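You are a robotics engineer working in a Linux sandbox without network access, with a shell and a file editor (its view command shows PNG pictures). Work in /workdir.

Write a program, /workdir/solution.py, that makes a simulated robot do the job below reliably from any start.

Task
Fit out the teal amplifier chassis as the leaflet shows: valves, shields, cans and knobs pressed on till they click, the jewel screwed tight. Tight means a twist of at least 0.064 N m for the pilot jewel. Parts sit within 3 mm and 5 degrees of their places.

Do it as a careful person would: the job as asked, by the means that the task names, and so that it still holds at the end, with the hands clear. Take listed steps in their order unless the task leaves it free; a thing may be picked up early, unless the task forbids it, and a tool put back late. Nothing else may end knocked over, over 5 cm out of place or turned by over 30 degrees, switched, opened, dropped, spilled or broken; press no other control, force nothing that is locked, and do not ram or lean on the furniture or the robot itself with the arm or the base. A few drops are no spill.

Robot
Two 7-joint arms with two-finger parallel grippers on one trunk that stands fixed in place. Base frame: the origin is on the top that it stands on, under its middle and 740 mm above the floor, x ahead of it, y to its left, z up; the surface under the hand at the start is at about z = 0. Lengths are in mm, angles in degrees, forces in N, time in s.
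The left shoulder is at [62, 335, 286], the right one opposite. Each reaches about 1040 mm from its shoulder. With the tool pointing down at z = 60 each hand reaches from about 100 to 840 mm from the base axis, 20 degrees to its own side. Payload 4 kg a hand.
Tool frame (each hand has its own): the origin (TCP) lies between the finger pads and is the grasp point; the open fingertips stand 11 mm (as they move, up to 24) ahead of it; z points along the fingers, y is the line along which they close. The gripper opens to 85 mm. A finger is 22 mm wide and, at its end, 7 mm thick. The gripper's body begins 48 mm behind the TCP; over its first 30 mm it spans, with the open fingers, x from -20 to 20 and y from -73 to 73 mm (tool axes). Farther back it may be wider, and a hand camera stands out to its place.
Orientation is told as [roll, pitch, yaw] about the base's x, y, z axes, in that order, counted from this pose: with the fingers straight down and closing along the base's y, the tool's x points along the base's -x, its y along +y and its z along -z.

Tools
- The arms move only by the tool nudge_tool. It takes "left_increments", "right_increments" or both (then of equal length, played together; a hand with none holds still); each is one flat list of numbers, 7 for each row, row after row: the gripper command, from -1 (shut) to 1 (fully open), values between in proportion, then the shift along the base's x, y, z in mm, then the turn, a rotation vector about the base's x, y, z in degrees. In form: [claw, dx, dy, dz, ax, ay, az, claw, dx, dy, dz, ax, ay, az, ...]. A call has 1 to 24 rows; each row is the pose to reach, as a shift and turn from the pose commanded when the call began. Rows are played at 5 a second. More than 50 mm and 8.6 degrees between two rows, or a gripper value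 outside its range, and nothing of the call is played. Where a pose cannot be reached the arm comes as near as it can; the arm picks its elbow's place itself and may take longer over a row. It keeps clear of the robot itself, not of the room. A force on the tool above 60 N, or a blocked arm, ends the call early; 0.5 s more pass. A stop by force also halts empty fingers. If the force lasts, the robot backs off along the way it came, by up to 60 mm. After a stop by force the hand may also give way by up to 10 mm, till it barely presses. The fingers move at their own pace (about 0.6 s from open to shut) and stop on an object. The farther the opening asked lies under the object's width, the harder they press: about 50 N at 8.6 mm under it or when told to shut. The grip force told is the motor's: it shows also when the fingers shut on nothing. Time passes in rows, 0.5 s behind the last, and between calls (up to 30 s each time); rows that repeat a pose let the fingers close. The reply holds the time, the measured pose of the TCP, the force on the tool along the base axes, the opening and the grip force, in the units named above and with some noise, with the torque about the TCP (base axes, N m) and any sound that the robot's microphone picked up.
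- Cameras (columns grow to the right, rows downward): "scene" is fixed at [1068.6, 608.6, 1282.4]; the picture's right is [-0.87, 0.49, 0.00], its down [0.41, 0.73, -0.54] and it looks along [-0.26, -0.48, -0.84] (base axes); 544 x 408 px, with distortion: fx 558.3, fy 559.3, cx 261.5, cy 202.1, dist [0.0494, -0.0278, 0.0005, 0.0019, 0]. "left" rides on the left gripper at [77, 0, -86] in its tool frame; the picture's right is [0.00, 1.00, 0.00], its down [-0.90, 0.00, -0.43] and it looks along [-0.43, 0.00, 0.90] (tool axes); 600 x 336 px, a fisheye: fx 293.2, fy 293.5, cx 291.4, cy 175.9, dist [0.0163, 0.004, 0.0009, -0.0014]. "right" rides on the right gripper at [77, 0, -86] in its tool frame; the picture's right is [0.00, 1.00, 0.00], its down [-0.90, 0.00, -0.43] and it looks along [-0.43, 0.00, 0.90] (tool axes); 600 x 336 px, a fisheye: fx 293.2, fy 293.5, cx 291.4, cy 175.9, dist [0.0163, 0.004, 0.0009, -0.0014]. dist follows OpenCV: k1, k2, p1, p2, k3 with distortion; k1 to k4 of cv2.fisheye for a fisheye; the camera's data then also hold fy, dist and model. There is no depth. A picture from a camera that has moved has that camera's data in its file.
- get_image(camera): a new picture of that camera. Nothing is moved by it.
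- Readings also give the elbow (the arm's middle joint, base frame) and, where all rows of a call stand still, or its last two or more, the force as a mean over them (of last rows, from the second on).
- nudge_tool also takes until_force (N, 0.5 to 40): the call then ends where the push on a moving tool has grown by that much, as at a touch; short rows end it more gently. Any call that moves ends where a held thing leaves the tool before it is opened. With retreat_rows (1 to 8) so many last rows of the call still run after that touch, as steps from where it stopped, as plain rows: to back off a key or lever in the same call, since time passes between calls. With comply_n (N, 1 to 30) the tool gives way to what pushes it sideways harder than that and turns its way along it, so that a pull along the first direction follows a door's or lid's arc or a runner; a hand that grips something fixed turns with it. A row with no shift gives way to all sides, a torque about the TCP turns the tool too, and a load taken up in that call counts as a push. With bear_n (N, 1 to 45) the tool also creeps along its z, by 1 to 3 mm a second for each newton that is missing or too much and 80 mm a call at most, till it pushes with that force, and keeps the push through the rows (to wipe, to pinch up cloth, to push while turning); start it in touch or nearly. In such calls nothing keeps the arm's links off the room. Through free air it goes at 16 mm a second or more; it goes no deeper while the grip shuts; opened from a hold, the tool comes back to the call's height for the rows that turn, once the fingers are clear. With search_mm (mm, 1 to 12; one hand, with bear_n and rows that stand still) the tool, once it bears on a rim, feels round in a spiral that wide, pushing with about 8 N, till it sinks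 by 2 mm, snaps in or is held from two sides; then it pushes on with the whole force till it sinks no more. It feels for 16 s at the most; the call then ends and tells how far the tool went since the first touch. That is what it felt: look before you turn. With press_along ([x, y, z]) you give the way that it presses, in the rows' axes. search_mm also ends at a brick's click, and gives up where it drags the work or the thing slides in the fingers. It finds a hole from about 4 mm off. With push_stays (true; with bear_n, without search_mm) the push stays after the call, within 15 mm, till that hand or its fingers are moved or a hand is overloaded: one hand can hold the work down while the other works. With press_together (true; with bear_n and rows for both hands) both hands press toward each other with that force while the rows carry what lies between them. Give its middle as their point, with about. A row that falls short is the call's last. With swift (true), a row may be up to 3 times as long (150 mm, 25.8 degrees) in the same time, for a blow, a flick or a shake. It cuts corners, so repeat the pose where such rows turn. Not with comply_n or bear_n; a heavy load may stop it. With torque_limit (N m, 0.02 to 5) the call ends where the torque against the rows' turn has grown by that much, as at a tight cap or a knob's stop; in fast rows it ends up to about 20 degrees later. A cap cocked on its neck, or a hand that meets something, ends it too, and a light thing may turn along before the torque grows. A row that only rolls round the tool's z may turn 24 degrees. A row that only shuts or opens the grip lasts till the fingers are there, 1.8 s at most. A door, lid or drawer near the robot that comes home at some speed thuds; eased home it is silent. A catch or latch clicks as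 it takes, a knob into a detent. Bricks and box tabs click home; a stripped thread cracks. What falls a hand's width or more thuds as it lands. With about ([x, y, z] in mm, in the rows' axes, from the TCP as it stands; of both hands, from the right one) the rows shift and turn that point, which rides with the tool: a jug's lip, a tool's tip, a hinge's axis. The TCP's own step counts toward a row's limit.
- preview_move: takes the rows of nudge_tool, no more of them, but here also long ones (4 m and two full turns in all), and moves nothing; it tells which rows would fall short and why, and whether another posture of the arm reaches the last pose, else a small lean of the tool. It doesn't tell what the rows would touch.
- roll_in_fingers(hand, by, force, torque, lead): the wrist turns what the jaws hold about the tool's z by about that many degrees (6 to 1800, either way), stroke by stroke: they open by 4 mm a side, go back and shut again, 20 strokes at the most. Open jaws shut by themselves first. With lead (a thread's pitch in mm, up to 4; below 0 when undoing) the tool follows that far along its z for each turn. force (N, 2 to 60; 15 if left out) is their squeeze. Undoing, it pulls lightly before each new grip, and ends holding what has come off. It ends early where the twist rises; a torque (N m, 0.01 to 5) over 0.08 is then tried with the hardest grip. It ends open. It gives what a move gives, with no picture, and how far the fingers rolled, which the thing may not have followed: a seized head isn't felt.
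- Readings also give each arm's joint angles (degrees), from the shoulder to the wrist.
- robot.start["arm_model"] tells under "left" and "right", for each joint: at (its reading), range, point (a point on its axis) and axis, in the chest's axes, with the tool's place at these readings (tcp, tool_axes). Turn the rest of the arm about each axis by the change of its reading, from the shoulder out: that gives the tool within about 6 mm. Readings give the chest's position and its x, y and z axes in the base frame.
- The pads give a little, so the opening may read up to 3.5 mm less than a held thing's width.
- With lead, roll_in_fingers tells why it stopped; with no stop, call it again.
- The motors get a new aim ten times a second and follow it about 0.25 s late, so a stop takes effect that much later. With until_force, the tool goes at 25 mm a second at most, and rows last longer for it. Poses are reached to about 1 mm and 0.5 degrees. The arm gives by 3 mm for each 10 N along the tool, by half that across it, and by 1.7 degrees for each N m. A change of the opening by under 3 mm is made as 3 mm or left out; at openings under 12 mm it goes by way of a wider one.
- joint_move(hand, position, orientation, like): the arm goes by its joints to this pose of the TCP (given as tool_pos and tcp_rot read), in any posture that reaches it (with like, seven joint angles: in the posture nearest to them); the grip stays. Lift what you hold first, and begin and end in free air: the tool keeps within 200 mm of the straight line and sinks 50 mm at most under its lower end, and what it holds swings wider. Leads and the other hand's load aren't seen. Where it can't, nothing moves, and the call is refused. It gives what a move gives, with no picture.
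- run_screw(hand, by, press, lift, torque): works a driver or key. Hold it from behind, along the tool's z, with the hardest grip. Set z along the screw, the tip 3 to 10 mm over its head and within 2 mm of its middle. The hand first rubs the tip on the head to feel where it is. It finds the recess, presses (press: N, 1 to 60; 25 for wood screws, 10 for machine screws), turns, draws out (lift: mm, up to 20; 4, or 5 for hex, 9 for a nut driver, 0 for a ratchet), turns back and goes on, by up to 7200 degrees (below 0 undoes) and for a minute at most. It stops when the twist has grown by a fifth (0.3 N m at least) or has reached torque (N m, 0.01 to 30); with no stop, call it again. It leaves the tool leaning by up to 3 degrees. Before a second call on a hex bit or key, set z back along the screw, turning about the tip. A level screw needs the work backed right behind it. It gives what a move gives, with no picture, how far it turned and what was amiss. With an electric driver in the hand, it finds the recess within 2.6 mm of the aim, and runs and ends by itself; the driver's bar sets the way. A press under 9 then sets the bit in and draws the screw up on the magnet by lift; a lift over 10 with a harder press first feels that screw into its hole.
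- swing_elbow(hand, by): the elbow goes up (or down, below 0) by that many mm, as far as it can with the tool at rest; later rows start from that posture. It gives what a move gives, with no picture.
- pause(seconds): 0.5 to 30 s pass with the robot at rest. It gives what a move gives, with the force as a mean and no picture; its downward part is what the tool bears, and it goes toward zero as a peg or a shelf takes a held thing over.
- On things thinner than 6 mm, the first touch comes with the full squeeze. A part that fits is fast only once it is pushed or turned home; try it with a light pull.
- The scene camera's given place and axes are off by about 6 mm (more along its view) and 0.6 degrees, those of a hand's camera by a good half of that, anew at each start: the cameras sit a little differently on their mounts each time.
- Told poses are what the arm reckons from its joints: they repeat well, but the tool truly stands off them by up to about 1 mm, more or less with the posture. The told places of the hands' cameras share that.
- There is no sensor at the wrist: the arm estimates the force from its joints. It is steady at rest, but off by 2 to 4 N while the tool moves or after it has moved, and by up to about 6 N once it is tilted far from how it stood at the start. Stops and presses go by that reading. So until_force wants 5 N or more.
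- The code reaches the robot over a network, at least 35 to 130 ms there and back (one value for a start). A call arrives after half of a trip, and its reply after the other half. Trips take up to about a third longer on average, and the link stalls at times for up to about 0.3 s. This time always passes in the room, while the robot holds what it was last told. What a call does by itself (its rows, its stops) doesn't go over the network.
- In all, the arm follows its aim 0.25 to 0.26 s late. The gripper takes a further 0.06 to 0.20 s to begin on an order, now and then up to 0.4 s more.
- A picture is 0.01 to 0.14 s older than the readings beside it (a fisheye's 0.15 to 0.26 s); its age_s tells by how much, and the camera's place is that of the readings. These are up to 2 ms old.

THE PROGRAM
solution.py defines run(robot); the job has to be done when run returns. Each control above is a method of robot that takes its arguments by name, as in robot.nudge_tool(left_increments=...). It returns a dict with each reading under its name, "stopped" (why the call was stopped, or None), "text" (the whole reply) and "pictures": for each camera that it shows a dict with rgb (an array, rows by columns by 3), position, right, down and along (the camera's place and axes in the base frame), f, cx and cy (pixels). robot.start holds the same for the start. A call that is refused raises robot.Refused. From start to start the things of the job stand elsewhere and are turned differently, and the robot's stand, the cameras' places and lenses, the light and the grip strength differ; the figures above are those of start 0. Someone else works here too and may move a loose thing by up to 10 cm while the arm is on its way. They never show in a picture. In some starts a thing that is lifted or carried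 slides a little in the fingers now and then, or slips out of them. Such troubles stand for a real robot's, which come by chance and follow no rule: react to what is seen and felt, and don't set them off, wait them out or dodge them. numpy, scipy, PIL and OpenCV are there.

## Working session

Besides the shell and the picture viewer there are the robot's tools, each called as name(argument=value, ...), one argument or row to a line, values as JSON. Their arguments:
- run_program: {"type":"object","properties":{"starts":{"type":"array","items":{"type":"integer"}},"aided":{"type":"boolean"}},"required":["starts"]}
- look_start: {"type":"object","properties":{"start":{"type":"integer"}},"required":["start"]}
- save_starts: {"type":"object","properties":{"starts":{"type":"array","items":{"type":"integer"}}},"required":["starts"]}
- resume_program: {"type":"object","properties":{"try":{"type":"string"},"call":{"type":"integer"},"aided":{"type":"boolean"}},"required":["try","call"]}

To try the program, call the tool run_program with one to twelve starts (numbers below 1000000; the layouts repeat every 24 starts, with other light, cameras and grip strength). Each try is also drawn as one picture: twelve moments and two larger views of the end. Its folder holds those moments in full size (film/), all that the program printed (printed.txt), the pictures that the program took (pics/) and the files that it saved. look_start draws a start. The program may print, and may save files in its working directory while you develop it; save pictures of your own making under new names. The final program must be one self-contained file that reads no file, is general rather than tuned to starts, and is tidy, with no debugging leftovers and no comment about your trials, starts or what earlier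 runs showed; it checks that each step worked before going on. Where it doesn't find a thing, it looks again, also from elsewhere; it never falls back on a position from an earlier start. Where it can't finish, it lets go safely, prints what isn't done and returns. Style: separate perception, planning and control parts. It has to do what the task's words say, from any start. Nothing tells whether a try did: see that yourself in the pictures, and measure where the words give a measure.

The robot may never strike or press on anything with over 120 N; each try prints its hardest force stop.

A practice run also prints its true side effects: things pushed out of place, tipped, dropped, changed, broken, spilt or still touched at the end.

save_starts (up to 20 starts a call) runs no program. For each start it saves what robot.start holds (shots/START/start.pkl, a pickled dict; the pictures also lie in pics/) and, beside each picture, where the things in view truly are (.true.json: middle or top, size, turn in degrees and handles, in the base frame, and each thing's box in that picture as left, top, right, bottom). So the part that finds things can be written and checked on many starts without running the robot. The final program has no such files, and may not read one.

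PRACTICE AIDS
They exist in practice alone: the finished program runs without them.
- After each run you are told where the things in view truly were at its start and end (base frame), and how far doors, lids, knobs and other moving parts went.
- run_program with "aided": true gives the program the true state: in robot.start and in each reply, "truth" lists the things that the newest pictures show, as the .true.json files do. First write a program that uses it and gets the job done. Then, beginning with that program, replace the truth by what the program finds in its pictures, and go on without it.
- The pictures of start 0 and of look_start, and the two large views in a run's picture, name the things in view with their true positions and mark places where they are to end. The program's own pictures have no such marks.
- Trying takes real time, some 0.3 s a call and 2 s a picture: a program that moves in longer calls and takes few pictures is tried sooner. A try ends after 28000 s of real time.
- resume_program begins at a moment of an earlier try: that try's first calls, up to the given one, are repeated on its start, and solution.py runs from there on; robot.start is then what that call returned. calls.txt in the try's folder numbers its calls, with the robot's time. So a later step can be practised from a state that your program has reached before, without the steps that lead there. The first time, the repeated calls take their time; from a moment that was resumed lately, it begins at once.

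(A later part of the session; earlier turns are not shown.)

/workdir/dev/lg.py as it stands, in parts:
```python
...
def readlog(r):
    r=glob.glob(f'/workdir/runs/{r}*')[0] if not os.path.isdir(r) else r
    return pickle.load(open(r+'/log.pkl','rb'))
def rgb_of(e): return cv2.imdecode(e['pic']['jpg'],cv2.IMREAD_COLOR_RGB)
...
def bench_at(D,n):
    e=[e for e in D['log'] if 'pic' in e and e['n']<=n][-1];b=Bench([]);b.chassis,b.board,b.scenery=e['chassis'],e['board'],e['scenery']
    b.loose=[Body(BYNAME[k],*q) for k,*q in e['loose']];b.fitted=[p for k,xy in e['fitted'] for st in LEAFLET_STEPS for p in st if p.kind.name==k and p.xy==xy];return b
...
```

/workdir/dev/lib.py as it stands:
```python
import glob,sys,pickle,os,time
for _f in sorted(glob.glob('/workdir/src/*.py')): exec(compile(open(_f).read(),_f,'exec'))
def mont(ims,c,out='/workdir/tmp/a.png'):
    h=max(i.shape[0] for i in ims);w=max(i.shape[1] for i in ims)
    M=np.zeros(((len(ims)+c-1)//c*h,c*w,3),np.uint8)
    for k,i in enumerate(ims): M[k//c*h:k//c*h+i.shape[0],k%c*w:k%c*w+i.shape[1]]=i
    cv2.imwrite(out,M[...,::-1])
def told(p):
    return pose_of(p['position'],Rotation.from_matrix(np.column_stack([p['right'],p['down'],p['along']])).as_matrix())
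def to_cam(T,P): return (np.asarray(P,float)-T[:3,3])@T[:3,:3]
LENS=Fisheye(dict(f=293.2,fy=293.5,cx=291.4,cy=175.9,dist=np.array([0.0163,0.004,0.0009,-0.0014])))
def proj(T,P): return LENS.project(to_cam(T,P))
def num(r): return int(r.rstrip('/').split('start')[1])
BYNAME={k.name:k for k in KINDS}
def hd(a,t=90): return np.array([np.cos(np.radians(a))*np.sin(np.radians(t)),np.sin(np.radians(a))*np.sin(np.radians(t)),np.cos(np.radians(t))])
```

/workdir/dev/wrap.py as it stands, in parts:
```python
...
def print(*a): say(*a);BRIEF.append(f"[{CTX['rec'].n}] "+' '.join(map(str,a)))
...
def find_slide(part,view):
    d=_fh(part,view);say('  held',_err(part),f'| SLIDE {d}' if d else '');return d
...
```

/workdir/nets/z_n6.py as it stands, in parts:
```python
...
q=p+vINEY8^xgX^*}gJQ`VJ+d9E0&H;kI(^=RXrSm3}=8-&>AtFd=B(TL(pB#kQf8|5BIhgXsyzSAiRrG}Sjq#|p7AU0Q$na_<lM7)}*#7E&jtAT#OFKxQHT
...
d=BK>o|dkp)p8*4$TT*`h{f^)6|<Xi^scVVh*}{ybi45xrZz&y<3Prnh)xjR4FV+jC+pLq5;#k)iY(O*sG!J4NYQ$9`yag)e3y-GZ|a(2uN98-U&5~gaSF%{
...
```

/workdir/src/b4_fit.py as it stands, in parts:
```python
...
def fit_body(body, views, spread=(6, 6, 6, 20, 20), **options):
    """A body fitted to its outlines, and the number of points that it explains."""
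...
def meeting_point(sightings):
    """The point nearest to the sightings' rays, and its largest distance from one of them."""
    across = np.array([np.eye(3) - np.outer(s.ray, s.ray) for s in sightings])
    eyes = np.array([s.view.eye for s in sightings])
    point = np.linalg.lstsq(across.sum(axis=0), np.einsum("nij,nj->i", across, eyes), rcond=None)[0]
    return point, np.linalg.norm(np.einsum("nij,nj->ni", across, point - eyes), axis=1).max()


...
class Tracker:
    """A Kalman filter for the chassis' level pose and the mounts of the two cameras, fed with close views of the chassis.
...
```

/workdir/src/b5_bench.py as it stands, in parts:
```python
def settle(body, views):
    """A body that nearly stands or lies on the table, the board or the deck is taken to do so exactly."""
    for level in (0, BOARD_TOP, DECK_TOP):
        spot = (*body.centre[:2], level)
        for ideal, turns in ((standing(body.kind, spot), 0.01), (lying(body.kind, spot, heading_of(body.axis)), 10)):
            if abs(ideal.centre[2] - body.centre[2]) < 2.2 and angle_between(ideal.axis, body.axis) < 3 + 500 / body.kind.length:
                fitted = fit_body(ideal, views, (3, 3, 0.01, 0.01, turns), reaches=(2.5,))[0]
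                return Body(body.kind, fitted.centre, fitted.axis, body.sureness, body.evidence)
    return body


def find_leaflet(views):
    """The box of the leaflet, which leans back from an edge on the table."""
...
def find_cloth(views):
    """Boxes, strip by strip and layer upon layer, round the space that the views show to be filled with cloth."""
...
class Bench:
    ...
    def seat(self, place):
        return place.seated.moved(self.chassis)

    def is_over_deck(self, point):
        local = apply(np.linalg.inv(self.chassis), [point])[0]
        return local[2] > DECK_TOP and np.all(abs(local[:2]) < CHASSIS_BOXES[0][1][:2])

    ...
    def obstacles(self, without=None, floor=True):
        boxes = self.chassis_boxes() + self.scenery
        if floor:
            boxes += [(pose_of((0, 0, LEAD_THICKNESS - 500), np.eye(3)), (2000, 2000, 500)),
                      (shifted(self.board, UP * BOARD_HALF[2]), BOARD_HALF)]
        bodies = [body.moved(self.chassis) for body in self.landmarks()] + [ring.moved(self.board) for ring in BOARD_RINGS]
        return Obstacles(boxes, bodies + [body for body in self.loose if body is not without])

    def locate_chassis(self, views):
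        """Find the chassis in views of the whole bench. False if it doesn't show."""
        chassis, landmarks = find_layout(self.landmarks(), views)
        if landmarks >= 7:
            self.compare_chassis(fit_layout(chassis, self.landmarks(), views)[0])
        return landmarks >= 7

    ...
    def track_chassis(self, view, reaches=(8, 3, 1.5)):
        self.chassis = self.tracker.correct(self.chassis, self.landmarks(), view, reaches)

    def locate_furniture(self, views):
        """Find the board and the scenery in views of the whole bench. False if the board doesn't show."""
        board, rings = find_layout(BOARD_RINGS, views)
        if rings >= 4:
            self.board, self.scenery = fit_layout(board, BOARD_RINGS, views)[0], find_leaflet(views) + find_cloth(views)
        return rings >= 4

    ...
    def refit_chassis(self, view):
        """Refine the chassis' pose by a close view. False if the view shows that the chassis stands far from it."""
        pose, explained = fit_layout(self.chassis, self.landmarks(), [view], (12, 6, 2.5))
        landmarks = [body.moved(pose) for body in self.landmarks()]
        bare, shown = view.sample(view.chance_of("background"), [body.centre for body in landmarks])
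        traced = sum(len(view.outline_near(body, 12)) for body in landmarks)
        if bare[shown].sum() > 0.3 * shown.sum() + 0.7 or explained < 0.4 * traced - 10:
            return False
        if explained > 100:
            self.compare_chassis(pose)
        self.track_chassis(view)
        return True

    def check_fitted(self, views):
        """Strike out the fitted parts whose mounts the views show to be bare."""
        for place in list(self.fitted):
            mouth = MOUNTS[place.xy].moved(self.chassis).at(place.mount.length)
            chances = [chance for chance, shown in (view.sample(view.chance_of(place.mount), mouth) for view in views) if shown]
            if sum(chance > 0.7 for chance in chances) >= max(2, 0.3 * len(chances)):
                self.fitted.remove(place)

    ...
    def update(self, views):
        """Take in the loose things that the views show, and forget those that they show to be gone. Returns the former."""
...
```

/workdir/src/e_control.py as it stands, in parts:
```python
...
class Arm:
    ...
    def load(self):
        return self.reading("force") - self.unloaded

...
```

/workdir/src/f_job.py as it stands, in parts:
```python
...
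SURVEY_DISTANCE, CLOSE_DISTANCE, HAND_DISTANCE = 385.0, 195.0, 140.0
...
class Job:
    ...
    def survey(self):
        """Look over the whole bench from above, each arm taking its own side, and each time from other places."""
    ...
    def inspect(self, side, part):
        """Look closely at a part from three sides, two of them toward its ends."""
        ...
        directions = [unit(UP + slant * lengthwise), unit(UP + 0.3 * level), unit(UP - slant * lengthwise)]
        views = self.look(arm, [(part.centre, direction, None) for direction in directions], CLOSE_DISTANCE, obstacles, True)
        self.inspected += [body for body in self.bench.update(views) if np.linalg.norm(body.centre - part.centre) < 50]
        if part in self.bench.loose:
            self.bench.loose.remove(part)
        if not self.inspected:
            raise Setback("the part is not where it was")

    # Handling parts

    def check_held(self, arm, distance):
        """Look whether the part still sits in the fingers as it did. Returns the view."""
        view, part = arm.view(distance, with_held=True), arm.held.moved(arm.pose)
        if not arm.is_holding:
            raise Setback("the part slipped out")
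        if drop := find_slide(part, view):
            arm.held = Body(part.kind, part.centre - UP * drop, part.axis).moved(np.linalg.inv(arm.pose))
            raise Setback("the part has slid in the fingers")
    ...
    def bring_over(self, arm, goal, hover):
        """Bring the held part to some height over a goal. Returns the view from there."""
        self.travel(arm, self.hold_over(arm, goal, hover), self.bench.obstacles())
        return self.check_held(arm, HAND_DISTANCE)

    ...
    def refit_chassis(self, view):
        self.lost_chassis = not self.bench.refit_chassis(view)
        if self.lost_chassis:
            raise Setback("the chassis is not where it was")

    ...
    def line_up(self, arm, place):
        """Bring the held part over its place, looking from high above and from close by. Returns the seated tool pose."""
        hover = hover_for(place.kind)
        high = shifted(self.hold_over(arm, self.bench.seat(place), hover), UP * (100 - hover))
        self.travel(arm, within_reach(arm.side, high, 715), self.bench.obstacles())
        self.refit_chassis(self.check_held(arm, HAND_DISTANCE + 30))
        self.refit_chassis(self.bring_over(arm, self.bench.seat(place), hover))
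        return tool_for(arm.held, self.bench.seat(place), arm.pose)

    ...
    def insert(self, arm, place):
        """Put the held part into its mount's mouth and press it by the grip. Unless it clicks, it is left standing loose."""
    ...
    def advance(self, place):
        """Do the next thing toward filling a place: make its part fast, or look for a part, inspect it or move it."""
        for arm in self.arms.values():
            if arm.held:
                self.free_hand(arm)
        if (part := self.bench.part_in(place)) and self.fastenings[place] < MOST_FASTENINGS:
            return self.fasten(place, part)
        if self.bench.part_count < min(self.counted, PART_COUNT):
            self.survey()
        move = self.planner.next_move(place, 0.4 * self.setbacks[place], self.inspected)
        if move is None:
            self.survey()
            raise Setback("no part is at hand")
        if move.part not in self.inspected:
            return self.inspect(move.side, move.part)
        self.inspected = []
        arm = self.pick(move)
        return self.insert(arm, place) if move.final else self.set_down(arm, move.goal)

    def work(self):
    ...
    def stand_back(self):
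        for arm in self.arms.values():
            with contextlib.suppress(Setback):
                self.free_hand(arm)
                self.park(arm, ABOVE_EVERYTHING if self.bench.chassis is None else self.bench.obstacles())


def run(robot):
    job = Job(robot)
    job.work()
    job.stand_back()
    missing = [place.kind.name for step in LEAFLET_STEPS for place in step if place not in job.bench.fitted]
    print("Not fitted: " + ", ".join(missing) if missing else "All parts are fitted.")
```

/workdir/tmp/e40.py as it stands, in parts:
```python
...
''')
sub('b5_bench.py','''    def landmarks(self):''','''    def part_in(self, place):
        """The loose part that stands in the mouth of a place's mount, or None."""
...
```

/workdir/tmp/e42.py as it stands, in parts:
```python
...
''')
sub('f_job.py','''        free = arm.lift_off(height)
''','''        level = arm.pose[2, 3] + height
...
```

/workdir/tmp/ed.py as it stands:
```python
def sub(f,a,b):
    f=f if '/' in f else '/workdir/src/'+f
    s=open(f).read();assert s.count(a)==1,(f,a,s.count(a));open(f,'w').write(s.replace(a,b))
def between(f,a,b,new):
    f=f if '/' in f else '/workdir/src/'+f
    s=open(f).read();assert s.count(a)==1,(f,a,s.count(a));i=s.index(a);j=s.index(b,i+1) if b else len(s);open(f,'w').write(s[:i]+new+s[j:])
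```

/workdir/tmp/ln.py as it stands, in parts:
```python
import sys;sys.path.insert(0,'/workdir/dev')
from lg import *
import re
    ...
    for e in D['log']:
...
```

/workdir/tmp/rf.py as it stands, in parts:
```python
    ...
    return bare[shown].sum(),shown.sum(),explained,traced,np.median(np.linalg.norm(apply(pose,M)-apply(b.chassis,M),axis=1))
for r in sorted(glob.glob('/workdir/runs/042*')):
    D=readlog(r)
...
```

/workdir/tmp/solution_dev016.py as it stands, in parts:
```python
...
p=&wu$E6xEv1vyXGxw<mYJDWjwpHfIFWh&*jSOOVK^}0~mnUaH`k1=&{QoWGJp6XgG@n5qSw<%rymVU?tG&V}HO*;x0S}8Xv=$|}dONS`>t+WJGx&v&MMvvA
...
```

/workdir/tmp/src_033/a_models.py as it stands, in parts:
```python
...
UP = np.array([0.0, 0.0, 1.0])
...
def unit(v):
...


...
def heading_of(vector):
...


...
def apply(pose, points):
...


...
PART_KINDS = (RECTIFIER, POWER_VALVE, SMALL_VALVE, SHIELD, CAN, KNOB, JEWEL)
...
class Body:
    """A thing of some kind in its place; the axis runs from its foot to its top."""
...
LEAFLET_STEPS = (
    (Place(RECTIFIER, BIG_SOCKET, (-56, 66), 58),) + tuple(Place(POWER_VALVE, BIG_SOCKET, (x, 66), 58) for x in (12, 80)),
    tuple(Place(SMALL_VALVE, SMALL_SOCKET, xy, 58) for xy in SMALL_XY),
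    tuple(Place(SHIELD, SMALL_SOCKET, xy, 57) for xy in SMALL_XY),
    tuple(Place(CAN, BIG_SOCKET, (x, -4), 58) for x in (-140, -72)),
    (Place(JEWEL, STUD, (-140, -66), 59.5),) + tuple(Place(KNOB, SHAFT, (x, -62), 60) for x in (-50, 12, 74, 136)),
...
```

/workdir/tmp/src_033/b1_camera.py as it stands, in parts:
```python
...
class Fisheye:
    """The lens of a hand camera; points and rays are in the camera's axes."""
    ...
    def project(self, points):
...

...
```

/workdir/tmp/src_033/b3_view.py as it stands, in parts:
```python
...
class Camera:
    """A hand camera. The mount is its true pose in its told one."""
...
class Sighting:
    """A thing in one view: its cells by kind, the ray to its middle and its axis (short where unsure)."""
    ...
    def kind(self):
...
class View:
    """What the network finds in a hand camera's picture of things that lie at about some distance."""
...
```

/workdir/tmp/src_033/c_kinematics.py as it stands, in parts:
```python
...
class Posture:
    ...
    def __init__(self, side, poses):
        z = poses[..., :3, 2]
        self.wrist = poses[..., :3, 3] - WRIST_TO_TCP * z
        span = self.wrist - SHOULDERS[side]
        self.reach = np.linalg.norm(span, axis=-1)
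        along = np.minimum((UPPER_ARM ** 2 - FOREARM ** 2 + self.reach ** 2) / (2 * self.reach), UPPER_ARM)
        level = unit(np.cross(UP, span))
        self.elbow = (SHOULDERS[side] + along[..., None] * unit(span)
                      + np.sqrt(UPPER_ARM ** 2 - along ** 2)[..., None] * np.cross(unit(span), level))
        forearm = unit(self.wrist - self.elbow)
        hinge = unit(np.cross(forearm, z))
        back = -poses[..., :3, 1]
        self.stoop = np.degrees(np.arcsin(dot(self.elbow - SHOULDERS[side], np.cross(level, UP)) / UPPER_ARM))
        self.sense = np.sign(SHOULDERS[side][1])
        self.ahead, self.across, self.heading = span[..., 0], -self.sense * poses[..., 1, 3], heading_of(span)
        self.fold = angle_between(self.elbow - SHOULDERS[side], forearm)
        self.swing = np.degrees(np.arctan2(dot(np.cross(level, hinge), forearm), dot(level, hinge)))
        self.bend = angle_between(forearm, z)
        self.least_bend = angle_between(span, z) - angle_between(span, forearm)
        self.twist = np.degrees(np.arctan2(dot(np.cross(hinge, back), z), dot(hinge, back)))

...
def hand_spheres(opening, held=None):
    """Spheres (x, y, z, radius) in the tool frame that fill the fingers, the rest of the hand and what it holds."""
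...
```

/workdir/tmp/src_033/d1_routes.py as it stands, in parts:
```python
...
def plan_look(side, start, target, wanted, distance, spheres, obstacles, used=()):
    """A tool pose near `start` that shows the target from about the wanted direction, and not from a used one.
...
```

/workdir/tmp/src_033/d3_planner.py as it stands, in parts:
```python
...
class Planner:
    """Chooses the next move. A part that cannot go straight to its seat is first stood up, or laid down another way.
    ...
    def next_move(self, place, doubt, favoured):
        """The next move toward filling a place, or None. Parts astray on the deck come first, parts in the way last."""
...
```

```bash
cd /workdir && cat > tmp/ie.py <<'E'
"""ie.py net glob: inspections against truth -> tmp/ie_net.pkl"""
import sys;sys.path.insert(0,'/workdir/dev')
import lib
exec(open(f'/workdir/nets/z_{sys.argv[1]}.py').read(),lib.__dict__)
from lg import *
out=[];raw={};_s=lib.settle
def st(b,v):
    r=_s(b,v);raw[id(r)]=b;return r
lib.settle=st
for r in sorted(glob.glob(f'/workdir/runs/{sys.argv[2]}')):
    D=readlog(r);P=[e for e in D['log'] if 'pic' in e];i=0
    while i<len(P):
        G=[]
        while i<len(P) and P[i]['stack']=='inspect>look' and len(G)<3: G.append(P[i]);i+=1
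        if not G: i+=1;continue
        b=bench_at(D,G[0]['n']);b.loose=[];V=[View(dict(e['pic'],rgb=rgb_of(e)),Camera(e['mount']),e['width'],CLOSE_DISTANCE) for e in G]
        c=meeting_point([Sighting(v,None,unit([0,-0.12,1]),None) for v in V])[0];F=b.update(V)
        T=[t for t in G[-1]['r']['truth'] if t['name'] in BYNAME and BYNAME[t['name']] in PART_KINDS and np.linalg.norm(t['centre']-c)<70 and not b.is_over_deck(t['centre'])]
        for t in T:
            m=[q for q in F if np.linalg.norm(q.centre-t['centre'])<10];q=m[0] if m else None
            out.append(dict(run=num(r),n=G[0]['n'],name=t['name'],main=np.linalg.norm(t['centre']-c)<15,tilt=t['tilt'],ok=bool(q and q.kind.name==t['name']),**(dict(d=q.centre-t['centre'],dr=raw[id(q)].centre-t['centre'],ft=q.tilt,rt=raw[id(q)].tilt,ev=q.evidence) if q else {})))
pickle.dump(out,open(f'/workdir/tmp/ie_{sys.argv[1]}.pkl','wb'))
E
cat > tmp/ie2.py <<'E'
import pickle,numpy as np,sys
np.set_printoptions(suppress=True,precision=1,linewidth=180)
for n in sys.argv[1:]:
    O=pickle.load(open(f'/workdir/tmp/ie_{n}.pkl','rb'));print(n,len(O),'missed',[(o['run'],o['n'],o['name'],bool(o['main'])) for o in O if not o['ok']][:8])
    for k in sorted({o['name'] for o in O}):
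        Q=[o for o in O if o['name']==k and o['ok'] and o['main']]
        if not Q: continue
        rt=np.array([o['rt']-o['tilt'] for o in Q]);ft=np.array([o['ft']-o['tilt'] for o in Q]);d=np.array([o['d'] for o in Q]);dr=np.array([o['dr'] for o in Q])
        print(f"  {k:16}{len(Q):3} xy {np.sqrt((d[:,:2]**2).sum(1).mean()):.2f} z {d[:,2].std():.2f} raw z {dr[:,2].mean():.2f}+-{dr[:,2].std():.2f} raw tilt",np.sort(abs(rt))[[len(Q)//2,-3,-2,-1]],'final',np.sort(abs(ft))[-3:])
E
export OMP_NUM_THREADS=1 OPENBLAS_NUM_THREADS=1; (python3 tmp/ie.py n6 '042*' & python3 tmp/ie.py n7 '042*'; wait); python3 tmp/ie2.py n6 n7
```

```text
n6 152 missed []
  capacitor can    23 xy 1.68 z 0.60 raw z -0.30+-0.83 raw tilt [1.  3.3 5.1 7.8] final [2.  2.2 5.1]
  control knob     32 xy 1.57 z 0.55 raw z -0.51+-0.69 raw tilt [1.7 4.4 5.4 7.7] final [ 4.4  5.4 11. ]
  power valve      17 xy 1.67 z 0.88 raw z -0.39+-0.58 raw tilt [0.6 1.5 1.9 2.7] final [2. 3. 7.]
  rectifier valve   8 xy 1.59 z 0.00 raw z -0.12+-0.58 raw tilt [1.  1.2 1.4 3.5] final [1. 1. 1.]
  small valve      27 xy 1.58 z 0.00 raw z -0.40+-0.52 raw tilt [1.5 5.3 5.4 6. ] final [0. 1. 1.]
  valve shield     25 xy 1.66 z 0.24 raw z -0.17+-0.79 raw tilt [0.5 2.3 2.5 3.3] final [0.  0.3 0.4]
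n7 152 missed []
  capacitor can    23 xy 1.58 z 0.32 raw z -0.15+-0.78 raw tilt [0.7 2.  2.1 3.3] final [1.  1.9 2. ]
  control knob     32 xy 1.73 z 0.85 raw z -0.80+-0.83 raw tilt [1.2 3.4 5.9 7. ] final [3.  3.  3.4]
  power valve      17 xy 1.60 z 0.90 raw z -0.25+-0.61 raw tilt [0.6 1.3 1.9 4.6] final [2. 3. 7.]
  rectifier valve   8 xy 1.66 z 0.00 raw z -0.02+-0.60 raw tilt [2.8 3.  3.2 3.5] final [1. 1. 1.]
  small valve      27 xy 1.47 z 0.00 raw z -0.57+-0.52 raw tilt [1.9 3.3 4.4 6.2] final [0. 1. 1.]
  valve shield     25 xy 1.61 z 0.30 raw z -0.28+-0.70 raw tilt [0.7 1.4 1.6 3.7] final [0.  0.2 0.4]
```

```bash
cd /workdir/tmp && cat > e43.py <<'E'
from ed import *
sub('b5_bench.py','< 3 + 500 / body.kind.length','< 450 / body.kind.length')
sub('b5_bench.py','''        if explained > 100:
''','''        if explained > max(0.75 * traced, 100):
''')
sub('f_job.py','self.refit_chassis(self.bring_over(arm, self.bench.seat(place), hover))','self.bench.track_chassis(self.bring_over(arm, self.bench.seat(place), hover))')
E
python3 e43.py; cd ..; grep -h -E "SLIDE|CAUGHT|FASTEN (valve|cap|pow|rect|small|contr)" runs/042*/trace.txt | cut -c1-150; grep -B6 -A4 "no part is at hand" runs/042_start84/trace.txt runs/042_start87/trace.txt | cut -c25-200; grep -B3 -A6 "slipped" runs/042_start87/trace.txt | cut -c1-200
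```

```text
[687 t1422]   FASTEN capacitor can (-72, -4) top 117
[1095 t2299]   held err [1.7, 2.0, 0.5] tilt 0/0 | SLIDE 4
[155 t309]   FASTEN rectifier valve (-56, 66) top 137
[291 t524]   held err [3.4, 1.4, -0.7] tilt 0/1 | SLIDE 10
xt-[636 t1296]   held err [0.2, 0.0, 0.0] tilt 0/1 
xt-[636 t1296]   refit True [0.0, -0.0] 90.0
xt-[638 t1300]   held err [0.5, 0.2, -0.2] tilt 0/1 
xt-[638 t1300]   refit True [0.0, -0.0] 90.0
xt-[649 t1312]   pushes 3 [-71.3,-4.4,59.2]@14/4 [-71.5,-4.2,58.3]@26/7S [-71.4,-4.2,58.4]@1/1S
xt-[716 t1447]   survey 16 11
xt:[716 t1447] pilot jewel: no part is at hand
xt-[716 t1447]   RECOVER [('left', None, 'heard: snap'), ('right', None, 'heard: snap')]
xt-[725 t1466] PICK right pilot jewel [716.0, -460.0, 11.0]  sure 0.9 lean 0 grip 90 merit 0.9 -> ('LIE', [637.0, -385.0, 24.0])
xt-[733 t1480]   held  
xt-[743 t1496] PICK right pilot jewel [639.0, -386.0, 24.0]  sure 2.5 lean 20 grip 30 merit 6.5 -> ('UP', [637.0, -295.0, 23.0])

xt-[1122 t2358]   held err [0.1, -0.3, 0.0] tilt 0/1 
xt-[1122 t2358]   refit True [0.2, 0.2] -91.1
xt-[1124 t2361]   held err [0.6, -0.4, -0.3] tilt 0/1 
xt-[1124 t2361]   refit True [0.1, 0.1] -91.1
xt-[1140 t2381]   pushes 2 [73.7,-60.5,61.2]@10/2 [73.5,-60.7,59.5]@34/8S
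xt-[1197 t2500]   survey 17 15
xt:[1197 t2500] control knob: no part is at hand
xt-[1197 t2500]   RECOVER [('right', None, 'heard: snap')]
xt-[1204 t2516] PICK right control knob [791.0, -397.0, 10.0] err [-1.1, -1.3, -0.0] tilt 0/0 sure 3.4 lean 15 grip 15 merit 11.7 -> SEAT
xt-[1212 t2531]   held err [0.5, -0.2, -0.2] tilt 0/0 
xt-[1212 t2531]   refit True [0.0, -0.1] -91.1
[564 t1188]   refit True [-0.1, 0.0] -91.1
[578 t1215]   pushes 3 [124.4,2.5,66.2]@11/4 spiral[125.0,1.5,59.0] [124.4,3.0,57.3]@28/6S
[589 t1239] PICK right capacitor can [767.0, -298.0, 28.0] err [-0.6, -1.0, -0.3] tilt 90/91 sure 3.7 lean 30 grip 60 merit 9.9 -> SEAT
[598 t1260] capacitor can: the part slipped out
[598 t1260]   RECOVER [('left', None, 'heard: snap')]
[609 t1284] PICK right capacitor can [493.0, -339.0, 28.0] err [-0.3, -1.2, -0.3] tilt 90/91 sure 3.8 lean 45 grip 45 merit 8.7 -> SEAT
[617 t1304] capacitor can: the part slipped out
[617 t1304]   RECOVER [('left', None, 'heard: snap')]
[678 t1426]   survey 17 9
[684 t1442] PICK right capacitor can [497.0, -358.0, 28.0] err [-1.0, -1.3, -0.3] tilt 90/92 sure 3.9 lean 45 grip 45 merit 10.4 -> SEAT
[693 t1461]   held err [-0.3, -0.5, 1.2] tilt 0/1 
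[693 t1461]   refit True [0.2, 0.0] -91.1
[695 t1464]   held err [-0.3, 0.1, 0.6] tilt 0/1 
```

```bash
cd /workdir/dev && cat > ../tmp/nh.py <<'E'
import sys;sys.path.insert(0,'/workdir/dev')
from lg import *
np.set_printoptions(suppress=True,precision=0,linewidth=180)
D=readlog(sys.argv[1])
for n in map(int,sys.argv[2:]):
    b=bench_at(D,n);print(n,[(q.kind.name[-6:],q.centre.round().astype(int).tolist(),round(q.tilt),round(float(heading_of(q.axis))),q.evidence) for q in b.loose])
E
python3 ../tmp/nh.py 042_start84 660 720; python3 ../tmp/nh.py 042_start87 1150 1201
```

```text
660 [('l knob', [722, -257, 22], 0, -107, 206), (' jewel', [716, -459, 11], 90, 151, 73), ('s plug', [732, -505, 12], 90, 0, 87), ('l knob', [610, -465, 10], 0, 132, 180), ('s plug', [735, -481, 7], 94, -2, 118), ('l knob', [524, 300, 22], 0, -15, 526), ('l knob', [632, 223, 22], 0, 122, 589), ('s plug', [392, 358, 7], 89, 0, 494), ('s plug', [734, 400, 8], 89, 0, 512), ('s plug', [393, 330, 7], 89, 1, 403), ('s plug', [393, 395, 7], 90, 1, 418), ('s plug', [392, 423, 6], 89, 1, 449), ('s plug', [733, 428, 8], 90, 1, 393)]
720 [('l knob', [632, 223, 22], 0, -144, 624), ('l knob', [722, -257, 22], 0, -162, 624), ('s plug', [734, 429, 8], 88, 0, 510), ('l knob', [524, 300, 22], 0, -47, 428), ('s plug', [392, 330, 6], 91, 0, 511), ('l knob', [610, -464, 12], 7, 104, 323), ('s plug', [392, 358, 6], 89, 0, 469), ('s plug', [392, 395, 6], 89, 0, 396), (' jewel', [719, -459, 14], 7, 32, 227), ('s plug', [733, 401, 7], 90, 0, 415), ('s plug', [392, 423, 6], 90, 0, 410), ('s plug', [732, -481, 7], 92, 0, 297), ('s plug', [731, -509, 7], 90, 0, 343)]
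1150 [('s plug', [781, 451, 7], 92, 1, 193), ('s plug', [781, 479, 7], 90, 0, 206), ('l knob', [788, -398, 9], 79, 180, 73), ('s plug', [783, -431, 10], 48, 24, 73), ('s plug', [782, -461, 6], 91, 0, 205), ('s plug', [439, 381, 8], 86, -4, 166), ('s plug', [439, 410, 8], 90, 0, 402), ('s plug', [439, 447, 7], 89, 1, 407), ('s plug', [442, 473, 8], 91, 1, 410), ('shield', [46, 389, 14], 90, 5, 76)]
1201 [('s plug', [440, 381, 8], 89, 1, 410), ('s plug', [438, 409, 7], 89, 0, 356), ('s plug', [781, 451, 8], 91, 0, 373), ('l knob', [791, -397, 10], 0, -171, 220), ('s plug', [778, -433, 7], 87, 0, 200), ('s plug', [440, 446, 9], 89, 2, 279), ('s plug', [779, -461, 7], 87, 1, 199), ('s plug', [440, 474, 5], 86, 0, 180), ('s plug', [782, 479, 7], 91, 0, 259), ('shield', [46, 389, 14], 90, 5, 76)]
```

```bash
cd /workdir && ls -t tmp/*.png | head -20; ls runs | head -12 | tr '\n' ' '; ls runs/001*/ runs/002*/pics 2>/dev/null | head -30
```

```text
tmp/a.png
tmp/b.png
tmp/h_small.png
tmp/h_valve.png
tmp/h_capacitor.png
tmp/h_rectifier.png
tmp/h_power.png
003_start0 004_start0 005_start0 006_start6 007_start6 008_start6 009_start0 010_start0 010_start1 011_start10 011_start11 011_start12 
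```

```bash
cd /workdir && ls runs/003_start0 runs/003_start0/pics runs/004_start0/pics | head -50; cd dev; python3 - <<'E'
from lg import *
# pictures from the recorded runs with the most leaflet in them, rectified
best=[]
for r in ['042_start88','042_start89']:
    D=readlog(r);P=[e for e in D['log'] if 'pic' in e];sc=P[-1]['scenery'][0][0]
    for e in P:
        T=told(e['pic'])@e['mount'];c=apply(sc,[(6,y,z) for y in(-211,211) for z in(-148,148)]);l=to_cam(T,c);px=Fisheye(e['pic']).project(l)
        ok=((px>0)&(px<[600,336])).all();n=sc[:3,0];d=T[:3,3]-sc[:3,3]
        if ok: best.append((abs(n@unit(d))/np.linalg.norm(d)**2*1e5,r,e['n']))
print(sorted(best)[-4:])
E
```

```text
runs/003_start0:
calls.txt
film
film.png
pics
printed.txt
solution.py

runs/003_start0/pics:
000_left.json
000_left.png
000_right.json
000_right.png
000_scene.json
000_scene.png
007_left.json
007_left.png
010_left.json
010_left.png

runs/004_start0/pics:
000_left.json
000_left.png
000_right.json
000_right.png
000_scene.json
000_scene.png
007_right.json
007_right.png
010_right.json
010_right.png
014_right.json
014_right.png
017_right.json
017_right.png
021_right.json
021_right.png
024_right.json
024_right.png
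029_right.json
029_right.png
033_right.json
033_right.png
038_right.json
038_right.png
041_right.json
041_right.png
045_right.json
045_right.png
048_left.json
[(np.float64(0.3159106766227883), '042_start88', 25), (np.float64(0.31975439439852255), '042_start88', 52), (np.float64(0.5331633849347908), '042_start88', 23), (np.float64(0.5462708753458959), '042_start88', 50)]
```

```bash
cd /workdir && python3 - <<'E'
import cv2,numpy as np
a=[cv2.imread(f'runs/003_start0/pics/{n}_left.png') for n in('007','010')]
cv2.imwrite('tmp/a.png',cv2.resize(np.vstack(a),None,fx=2.2,fy=2.2,interpolation=cv2.INTER_CUBIC))
E
```

```text
(no output)
```

View /workdir/tmp/a.png

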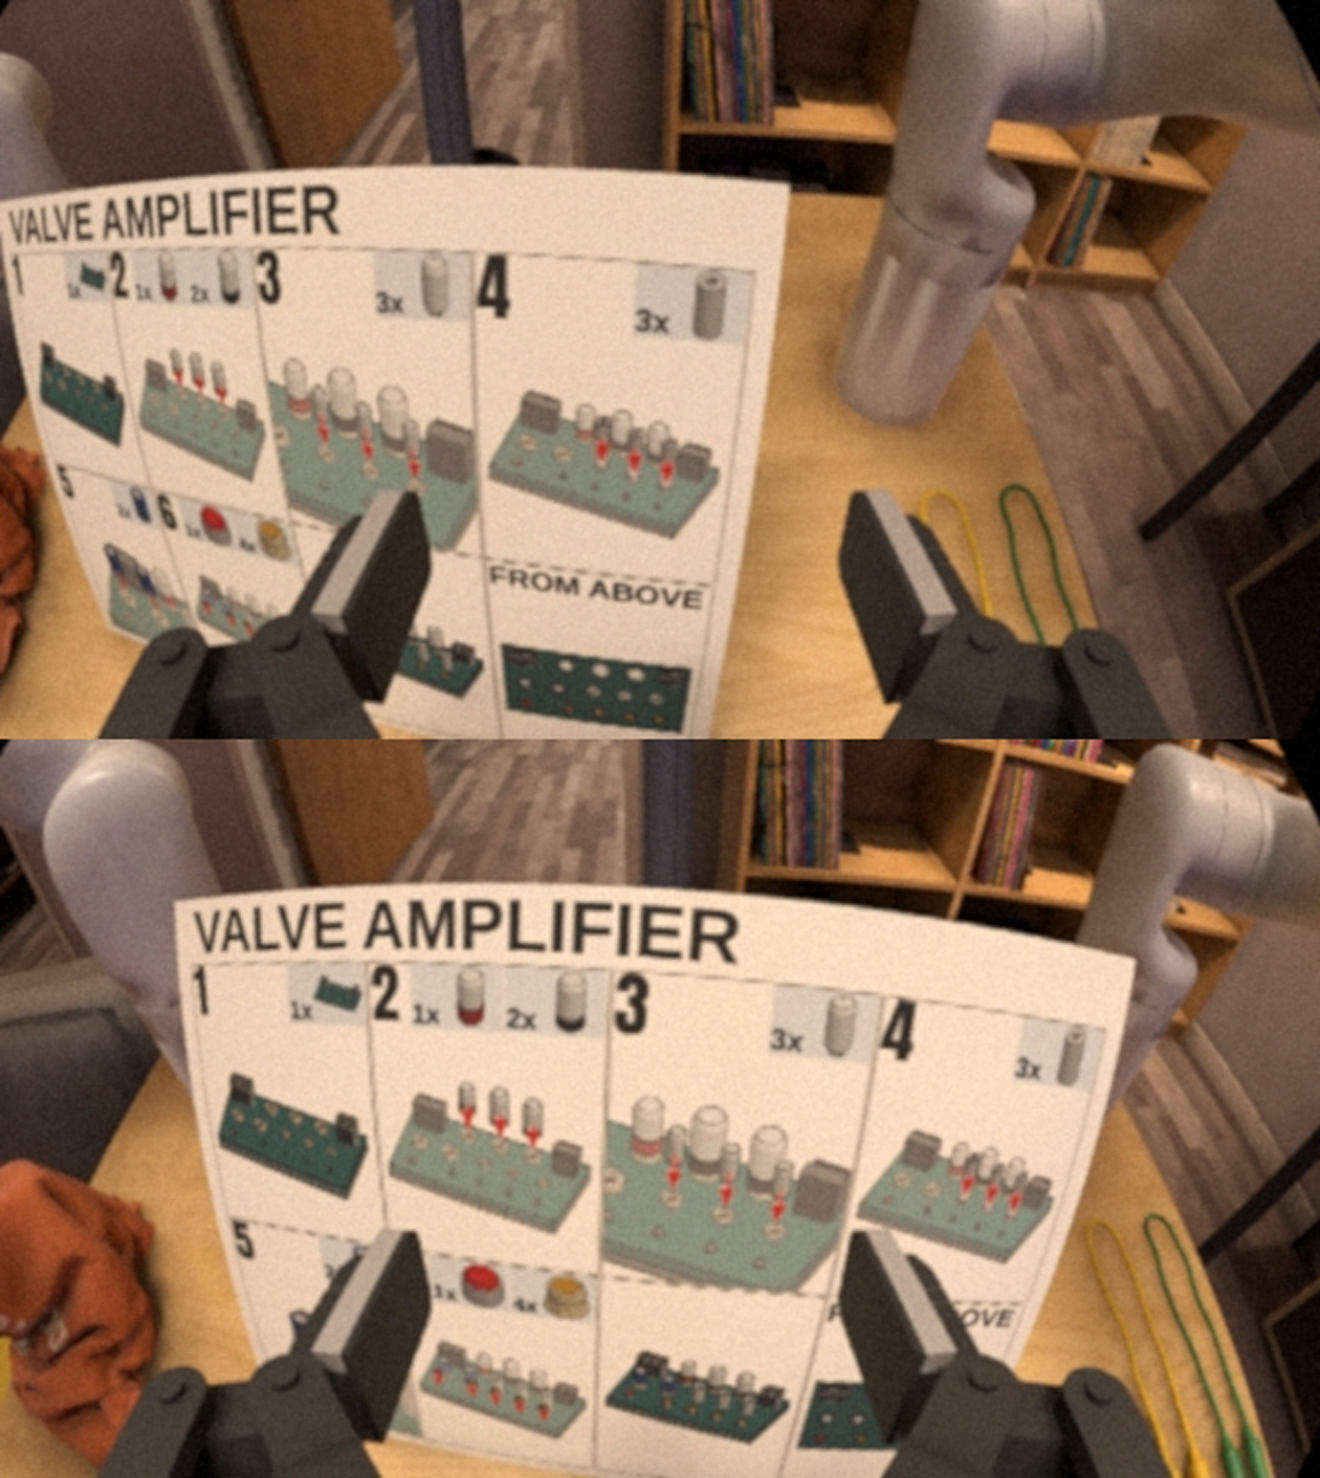

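View /workdir/runs/042_start88/film.png

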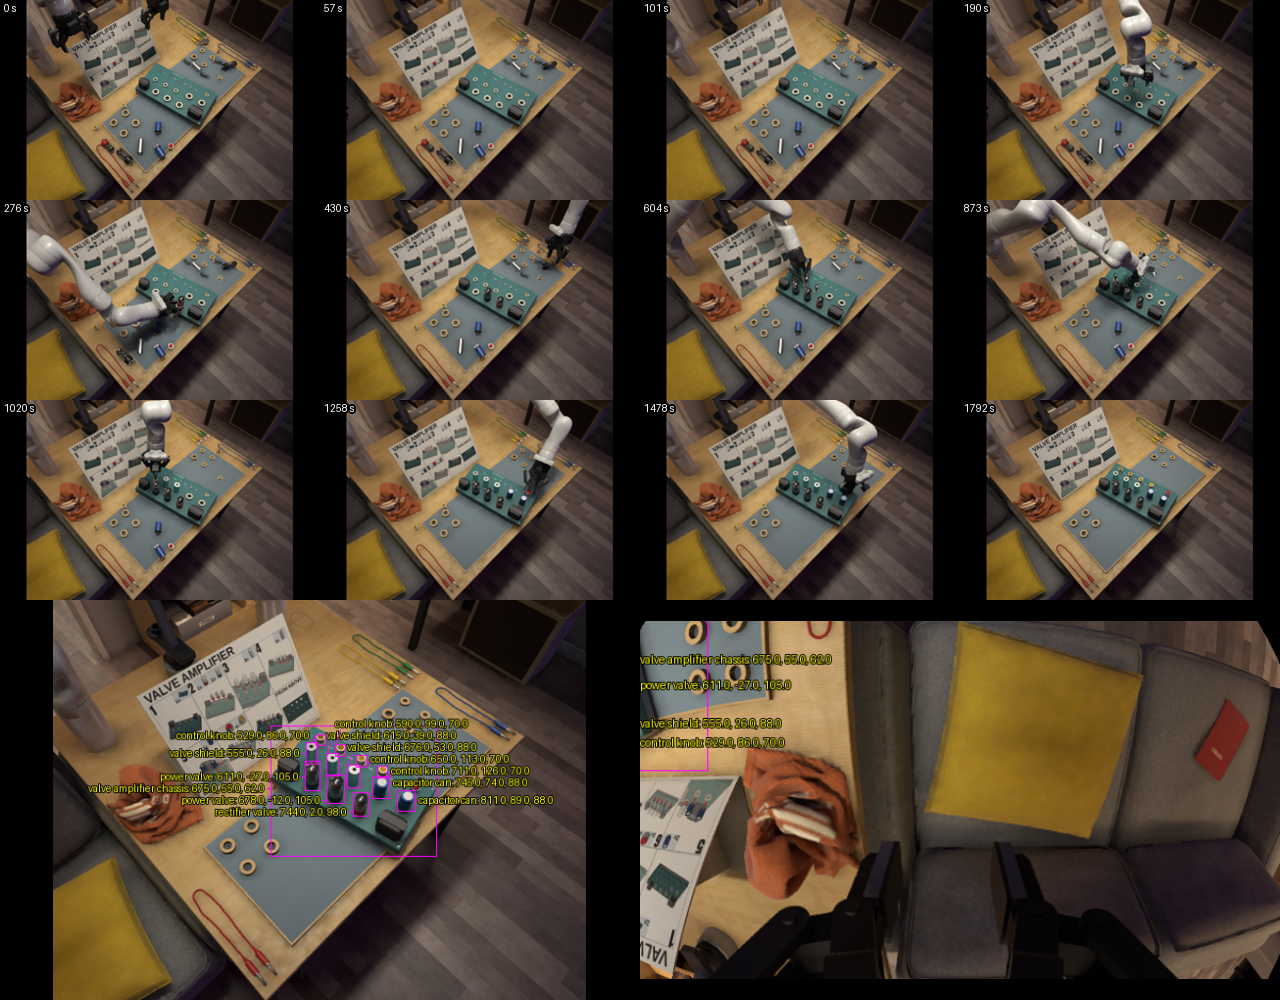

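```bash
cd /workdir/dev && python3 - <<'E'
from lg import *
ims={}
for r in sorted(glob.glob('/workdir/runs/03[23]*'))+sorted(glob.glob('/workdir/runs/042*')):
    if not os.path.exists(r+'/log.pkl'): continue
    P=[e for e in readlog(r)['log'] if 'pic' in e];sc=P[-1]['scenery'][0][0];best=(0,None)
    G=np.array([[(3,y,z) for y in np.linspace(-110,110,220)] for z in np.linspace(125,-10,135)])
    for e in P:
        T=told(e['pic'])@e['mount'];F=Fisheye(e['pic']);px=F.project(to_cam(T,apply(sc,G[::22,::27].reshape(-1,3))));d=T[:3,3]-sc[:3,3]
        if ((px>0)&(px<[600,336])).all() and sc[:3,0]@d>0 and not((px[:,1]>215)&(abs(px[:,0]-300)<170)).any():
            a=cv2.contourArea(cv2.convexHull(px.astype('f4')))
            if a>best[0]: best=(a,e,T,F)
    if best[1] is not None and best[0]>ims.get(num(r)%24,(0,))[0]:
        _,e,T,F=best;px=F.project(to_cam(T,apply(sc,G.reshape(-1,3)))).reshape(135,220,2).astype('f4');im=cv2.remap(rgb_of(e),px[...,0],px[...,1],cv2.INTER_CUBIC).copy()
        cv2.putText(im,str(num(r)%24),(2,130),0,0.5,(0,0,255),1);ims[num(r)%24]=(best[0],im)
print(len(ims));mont([ims[k][1] for k in sorted(ims)],6)
E
```

```text
12
```

View /workdir/tmp/a.png

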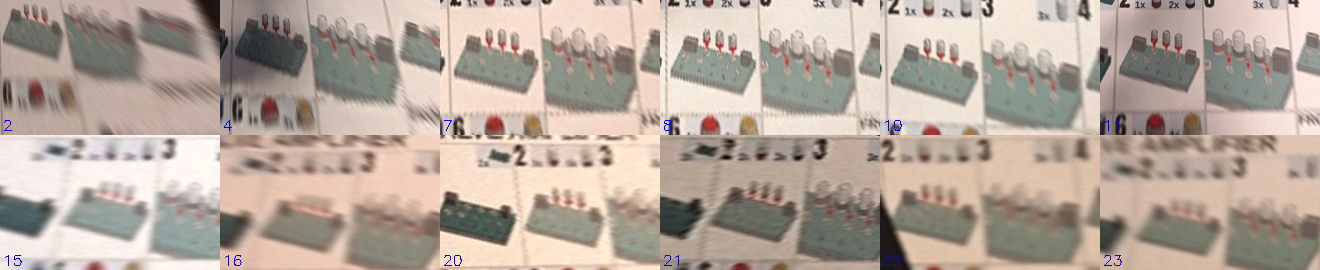

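```bash
cd /workdir/tmp && python3 ln.py 042 'leant|touch|struck|against' | cut -c1-200 | head; cat > e44.py <<'E'
from ed import *
sub('f_job.py','''        if move is None:
            self.survey()
''','''        if move is None:
            self.look_for(place.kind)
''')
sub('f_job.py','''    # Handling parts
''','''    def look_for(self, kind):
        """Survey the bench, and inspect each part of a kind that shows."""
        self.survey()
        for part in [part for part in self.bench.loose if part.kind is kind]:
            with contextlib.suppress(Setback):
                self.inspect("left" if part.centre[1] > 0 else "right", part)

    # Handling parts
''')
sub('f_job.py','''    job.work()
    job.stand_back()
''','''    try:
        job.work()
    finally:
        job.stand_back()
''')
E
python3 e44.py; cat > edge.py <<'E'
import sys;sys.path.insert(0,'/workdir/dev')
from lg import *
import traceback,warnings
D=readlog('042_start88');e=[e for e in D['log'] if 'pic' in e][60];C=Camera()
def mk(rgb): return View(dict(e['pic'],rgb=rgb),C,85,195)
rgb=rgb_of(e);V=dict(none=[],black=[mk(rgb*0)]*2,grey=[mk(rgb*0+120),mk(rgb*0+130)],one=[mk(rgb)],same=[mk(rgb),mk(rgb)],noise=[mk(np.random.randint(0,255,rgb.shape,dtype='u1')) for _ in range(2)])
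for k,v in V.items():
    b=bench_at(D,e['n']);b.tracker=Tracker([C,Camera()]);p=b.loose[0]
    T=dict(update=lambda:b.update(v),loc=lambda:b.locate_chassis(v),fur=lambda:b.locate_furniture(v),chk=lambda:b.check_fitted(v),leaf=lambda:find_leaflet(v),cloth=lambda:find_cloth(v))
    if v: T.update(refit=lambda:b.refit_chassis(v[0]),track=lambda:b.track_chassis(v[0]),slide=lambda:find_slide(p,v[0]),fit=lambda:fit_body(p,v))
    for n,f in T.items():
        try: f()
        except Exception as x: print(k,n,repr(x)[:100],traceback.extract_tb(x.__traceback__)[-1].name)
b=bench_at(D,e['n']);P=Planner(b)
for c in((46,389,14),(1500,0,10),(600,0,-700),(0,0,0),(61,333,286)):
    for k in PART_KINDS[::3]:
        b.loose=[Body(k,np.array(c,float))];pl=[p for s in LEAFLET_STEPS for p in s if p.kind is k][0]
        try: m=P.next_move(pl,0,[]);l=plan_look('left',e['tool'],b.loose[0].centre,UP,195,hand_spheres(85),b.obstacles())
        except Exception as x: print(c,k.name,repr(x)[:100],traceback.extract_tb(x.__traceback__)[-1].name)
print('done')
E
python3 edge.py 2>&1 | tail -20
```

```text
042_start84
   334 r insert>find_mouth>dab [566.0, -56.0, 98.0] lean 60 sag 5 ['the right tool went since the first touch: [-3.3, 0.7, -6.2]']
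   395 l insert>find_mouth>dab [568.0, 35.0, 96.0] lean 31 sag 9 ['the left tool went since the first touch: [-0.2, 2.7, -6.6]']
   454 r insert>find_mouth>dab [553.0, 92.0, 118.0] lean 31 sag 5 ['the right tool went since the first touch: [-4.2, 0.6, -6.6]']
   783 r insert>find_mouth>dab [631.0, -181.0, 90.0] lean 1 sag 5 ['the right tool went since the first touch: [-3.4, -1.1, -5.7]']
   844 r insert>find_mouth>dab [626.0, -90.0, 91.0] lean 2 sag 0 ['the right tool went since the first touch: [-4.0, 0.0, -10.2]']
   948 r insert>find_mouth>dab [624.0, 95.0, 94.0] lean 16 sag 12 ['the right tool went since the first touch: [0.5, -2.2, -8.6]']
042_start85
   411 l insert>find_mouth>dab [533.0, -18.0, 93.0] lean 3 sag 7 ['the left tool went since the first touch: [-1.4, -2.1, -6.3]']
   448 r insert>find_mouth>dab [510.0, -70.0, 96.0] lean 46 sag 7 ['the right tool went since the first touch: [-0.2, -2.6, -6.9]']
/workdir/src/c_kinematics.py:30: RuntimeWarning: invalid value encountered in arcsin
  self.stoop = np.degrees(np.arcsin(dot(self.elbow - SHOULDERS[side], np.cross(level, UP)) / UPPER_ARM))
none leaf AttributeError("'int' object has no attribute 'max'") find_leaflet
none cloth ValueError("axes don't match array") find_cloth
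done
```

```bash
cd /workdir && sed -i 's|along = np.minimum((UPPER_ARM \*\* 2 - FOREARM \*\* 2 + self.reach \*\* 2) / (2 \* self.reach), UPPER_ARM)|along = np.clip((UPPER_ARM ** 2 - FOREARM ** 2 + self.reach ** 2) / (2 * self.reach), 0, UPPER_ARM)|' src/c_kinematics.py && grep -h spiral runs/042_start8[45]/trace.txt | cut -c1-200; grep -c spiral runs/042*/trace.txt | tr '\n' ' '; cd dev; python3 lg.py 042_start84 840 848 | cut -c1-250
```

```text
[341 t697]   pushes 3 [-0.0,1.4,64.0]@12/5 spiral[0.9,2.9,57.6] [1.0,2.3,55.4]@30/5S
[402 t829]   pushes 3 [61.6,1.4,63.4]@10/3 spiral[63.9,2.1,57.0] [62.8,2.5,55.2]@30/7S
[461 t951]   pushes 3 [124.6,0.9,64.3]@12/3 spiral[125.5,2.9,57.9] [125.0,1.4,55.8]@27/3S
[784 t1574]   pushes 2 [-139.9,-66.9,69.1]@10/4 spiral[-140.8,-64.1,63.2]
[853 t1799]   pushes 3 [-49.8,-62.9,71.9]@12/5 spiral[-49.6,-59.9,61.8] [-49.9,-61.0,58.9]@36/6S
[955 t1970]   pushes 3 [136.4,-62.3,70.2]@9/3 spiral[135.1,-63.4,61.6] [136.0,-63.5,57.2]@18/4S
[416 t880]   pushes 3 [0.0,1.6,64.8]@10/3 spiral[2.0,2.1,58.7] [1.3,2.2,56.8]@18/3S
[454 t966]   pushes 3 [61.6,2.5,64.8]@10/3 spiral[63.4,2.9,57.8] [62.9,3.2,56.1]@27/6S
[488 t1038]   pushes 3 [124.4,2.9,64.0]@11/3 spiral[125.7,1.7,57.6] [125.7,3.2,55.7]@22/5S
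[732 t1504]   pushes 2 [-140.2,-65.7,68.8]@12/3 spiral[-138.8,-66.9,62.9]
[797 t1731]   pushes 3 [-49.3,-61.9,70.9]@9/3 spiral[-49.1,-61.9,61.3] [-49.1,-62.4,60.1]@21/6S
[832 t1800]   pushes 3 [11.6,-62.1,71.5]@10/3 spiral[12.5,-59.9,61.3] [12.3,-59.6,59.7]@27/8S
[865 t1862]   pushes 3 [73.8,-61.8,71.2]@10/2 spiral[74.2,-62.0,61.4] [74.6,-61.8,60.0]@30/8S
[903 t1943]   pushes 3 [136.4,-62.2,71.9]@11/5 spiral[136.2,-60.1,61.4] [136.5,-60.1,60.1]@35/8S
runs/042_start84/trace.txt:6 runs/042_start85/trace.txt:8 runs/042_start86/trace.txt:4 runs/042_start87/trace.txt:5 runs/042_start88/trace.txt:7 runs/042_start89/trace.txt:3 840 r dab t1778 [629.5, -90.4, 100.8] [0, -1, -180] rows 3 miss [0.3, 0.0, 0.2] 0.0 model [633, 0, 66, 23] J [25, 53, 4, 62, -4, 66, -20] F [-1, 2, 2] w 22.3  
841 r dab t1779 [629.8, -90.3, 100.7] [0, -1, -180] rows 3 miss [0.3, 0.1, 3.3] 0.0 model [633, 0, 66, 23] J [25, 53, 4, 62, -4, 66, -20] F [-3, 1, 6] w 22.3  
842 r dab t1780 [629.8, -90.3, 100.7] [0, 0, -180] rows 3 miss [0.0, 0.0, 2.2] 0.1 model [633, 0, 66, 23] J [25, 53, 4, 62, -4, 66, -20] F [-4, 1, 9] w 22.3  
843 r dab t1781 [629.9, -90.2, 100.7] [0, 0, -180] rows 3 miss [0.3, 0.2, 2.1] 0.0 model [633, 0, 66, 23] J [25, 53, 4, 62, -4, 66, -20] F [-5, 0, 12] w 22.3  
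844 r dab t1788 [625.8, -90.0, 90.6] [0, 2, 180] rows 5 miss [-4.1, 0.2, -10.1] 2.2 model [634, 0, 66, 23] J [25, 51, 5, 67, -3, 60, -21] F [-2, 2, 1] w 22.3 {'bear_n': 10.0, 'search_mm': 4, 'press_along': [0, 0, -1]} stopped in row 5 (right hand): i
845 r insert t1789 [626.0, -90.0, 90.4] [0, 2, 180] rows 3 miss [0.2, 0.0, 4.0] 0.0 model [616, -1, 60, 24] J [25, 51, 5, 67, -3, 60, -21] F [-4, 1, 6] w 22.3  
846 r insert t1790 [626.1, -90.0, 90.3] [0, 2, 180] rows 3 miss [0.3, 0.1, 4.1] 0.1 model [616, -1, 60, 24] J [25, 51, 4, 67, -3, 60, -21] F [-6, 0, 12] w 22.3  
847 r insert t1792 [626.1, -90.2, 89.8] [0, 2, 180] rows 3 miss [0.7, 0.2, 3.7] 0.3 model [615, -1, 60, 24] J [25, 51, 4, 67, -3, 60, -21] F [-6, -1, 17] w 22.3  
848 r insert t1793 [626.2, -90.3, 89.7] [0, 2, 180] rows 3 miss [0.9, 0.4, 4.1] 0.2 model [614, -1, 59, 24] J [25, 51, 4, 68, -3, 59, -21] F [-8, -1, 23] w 22.3  
```

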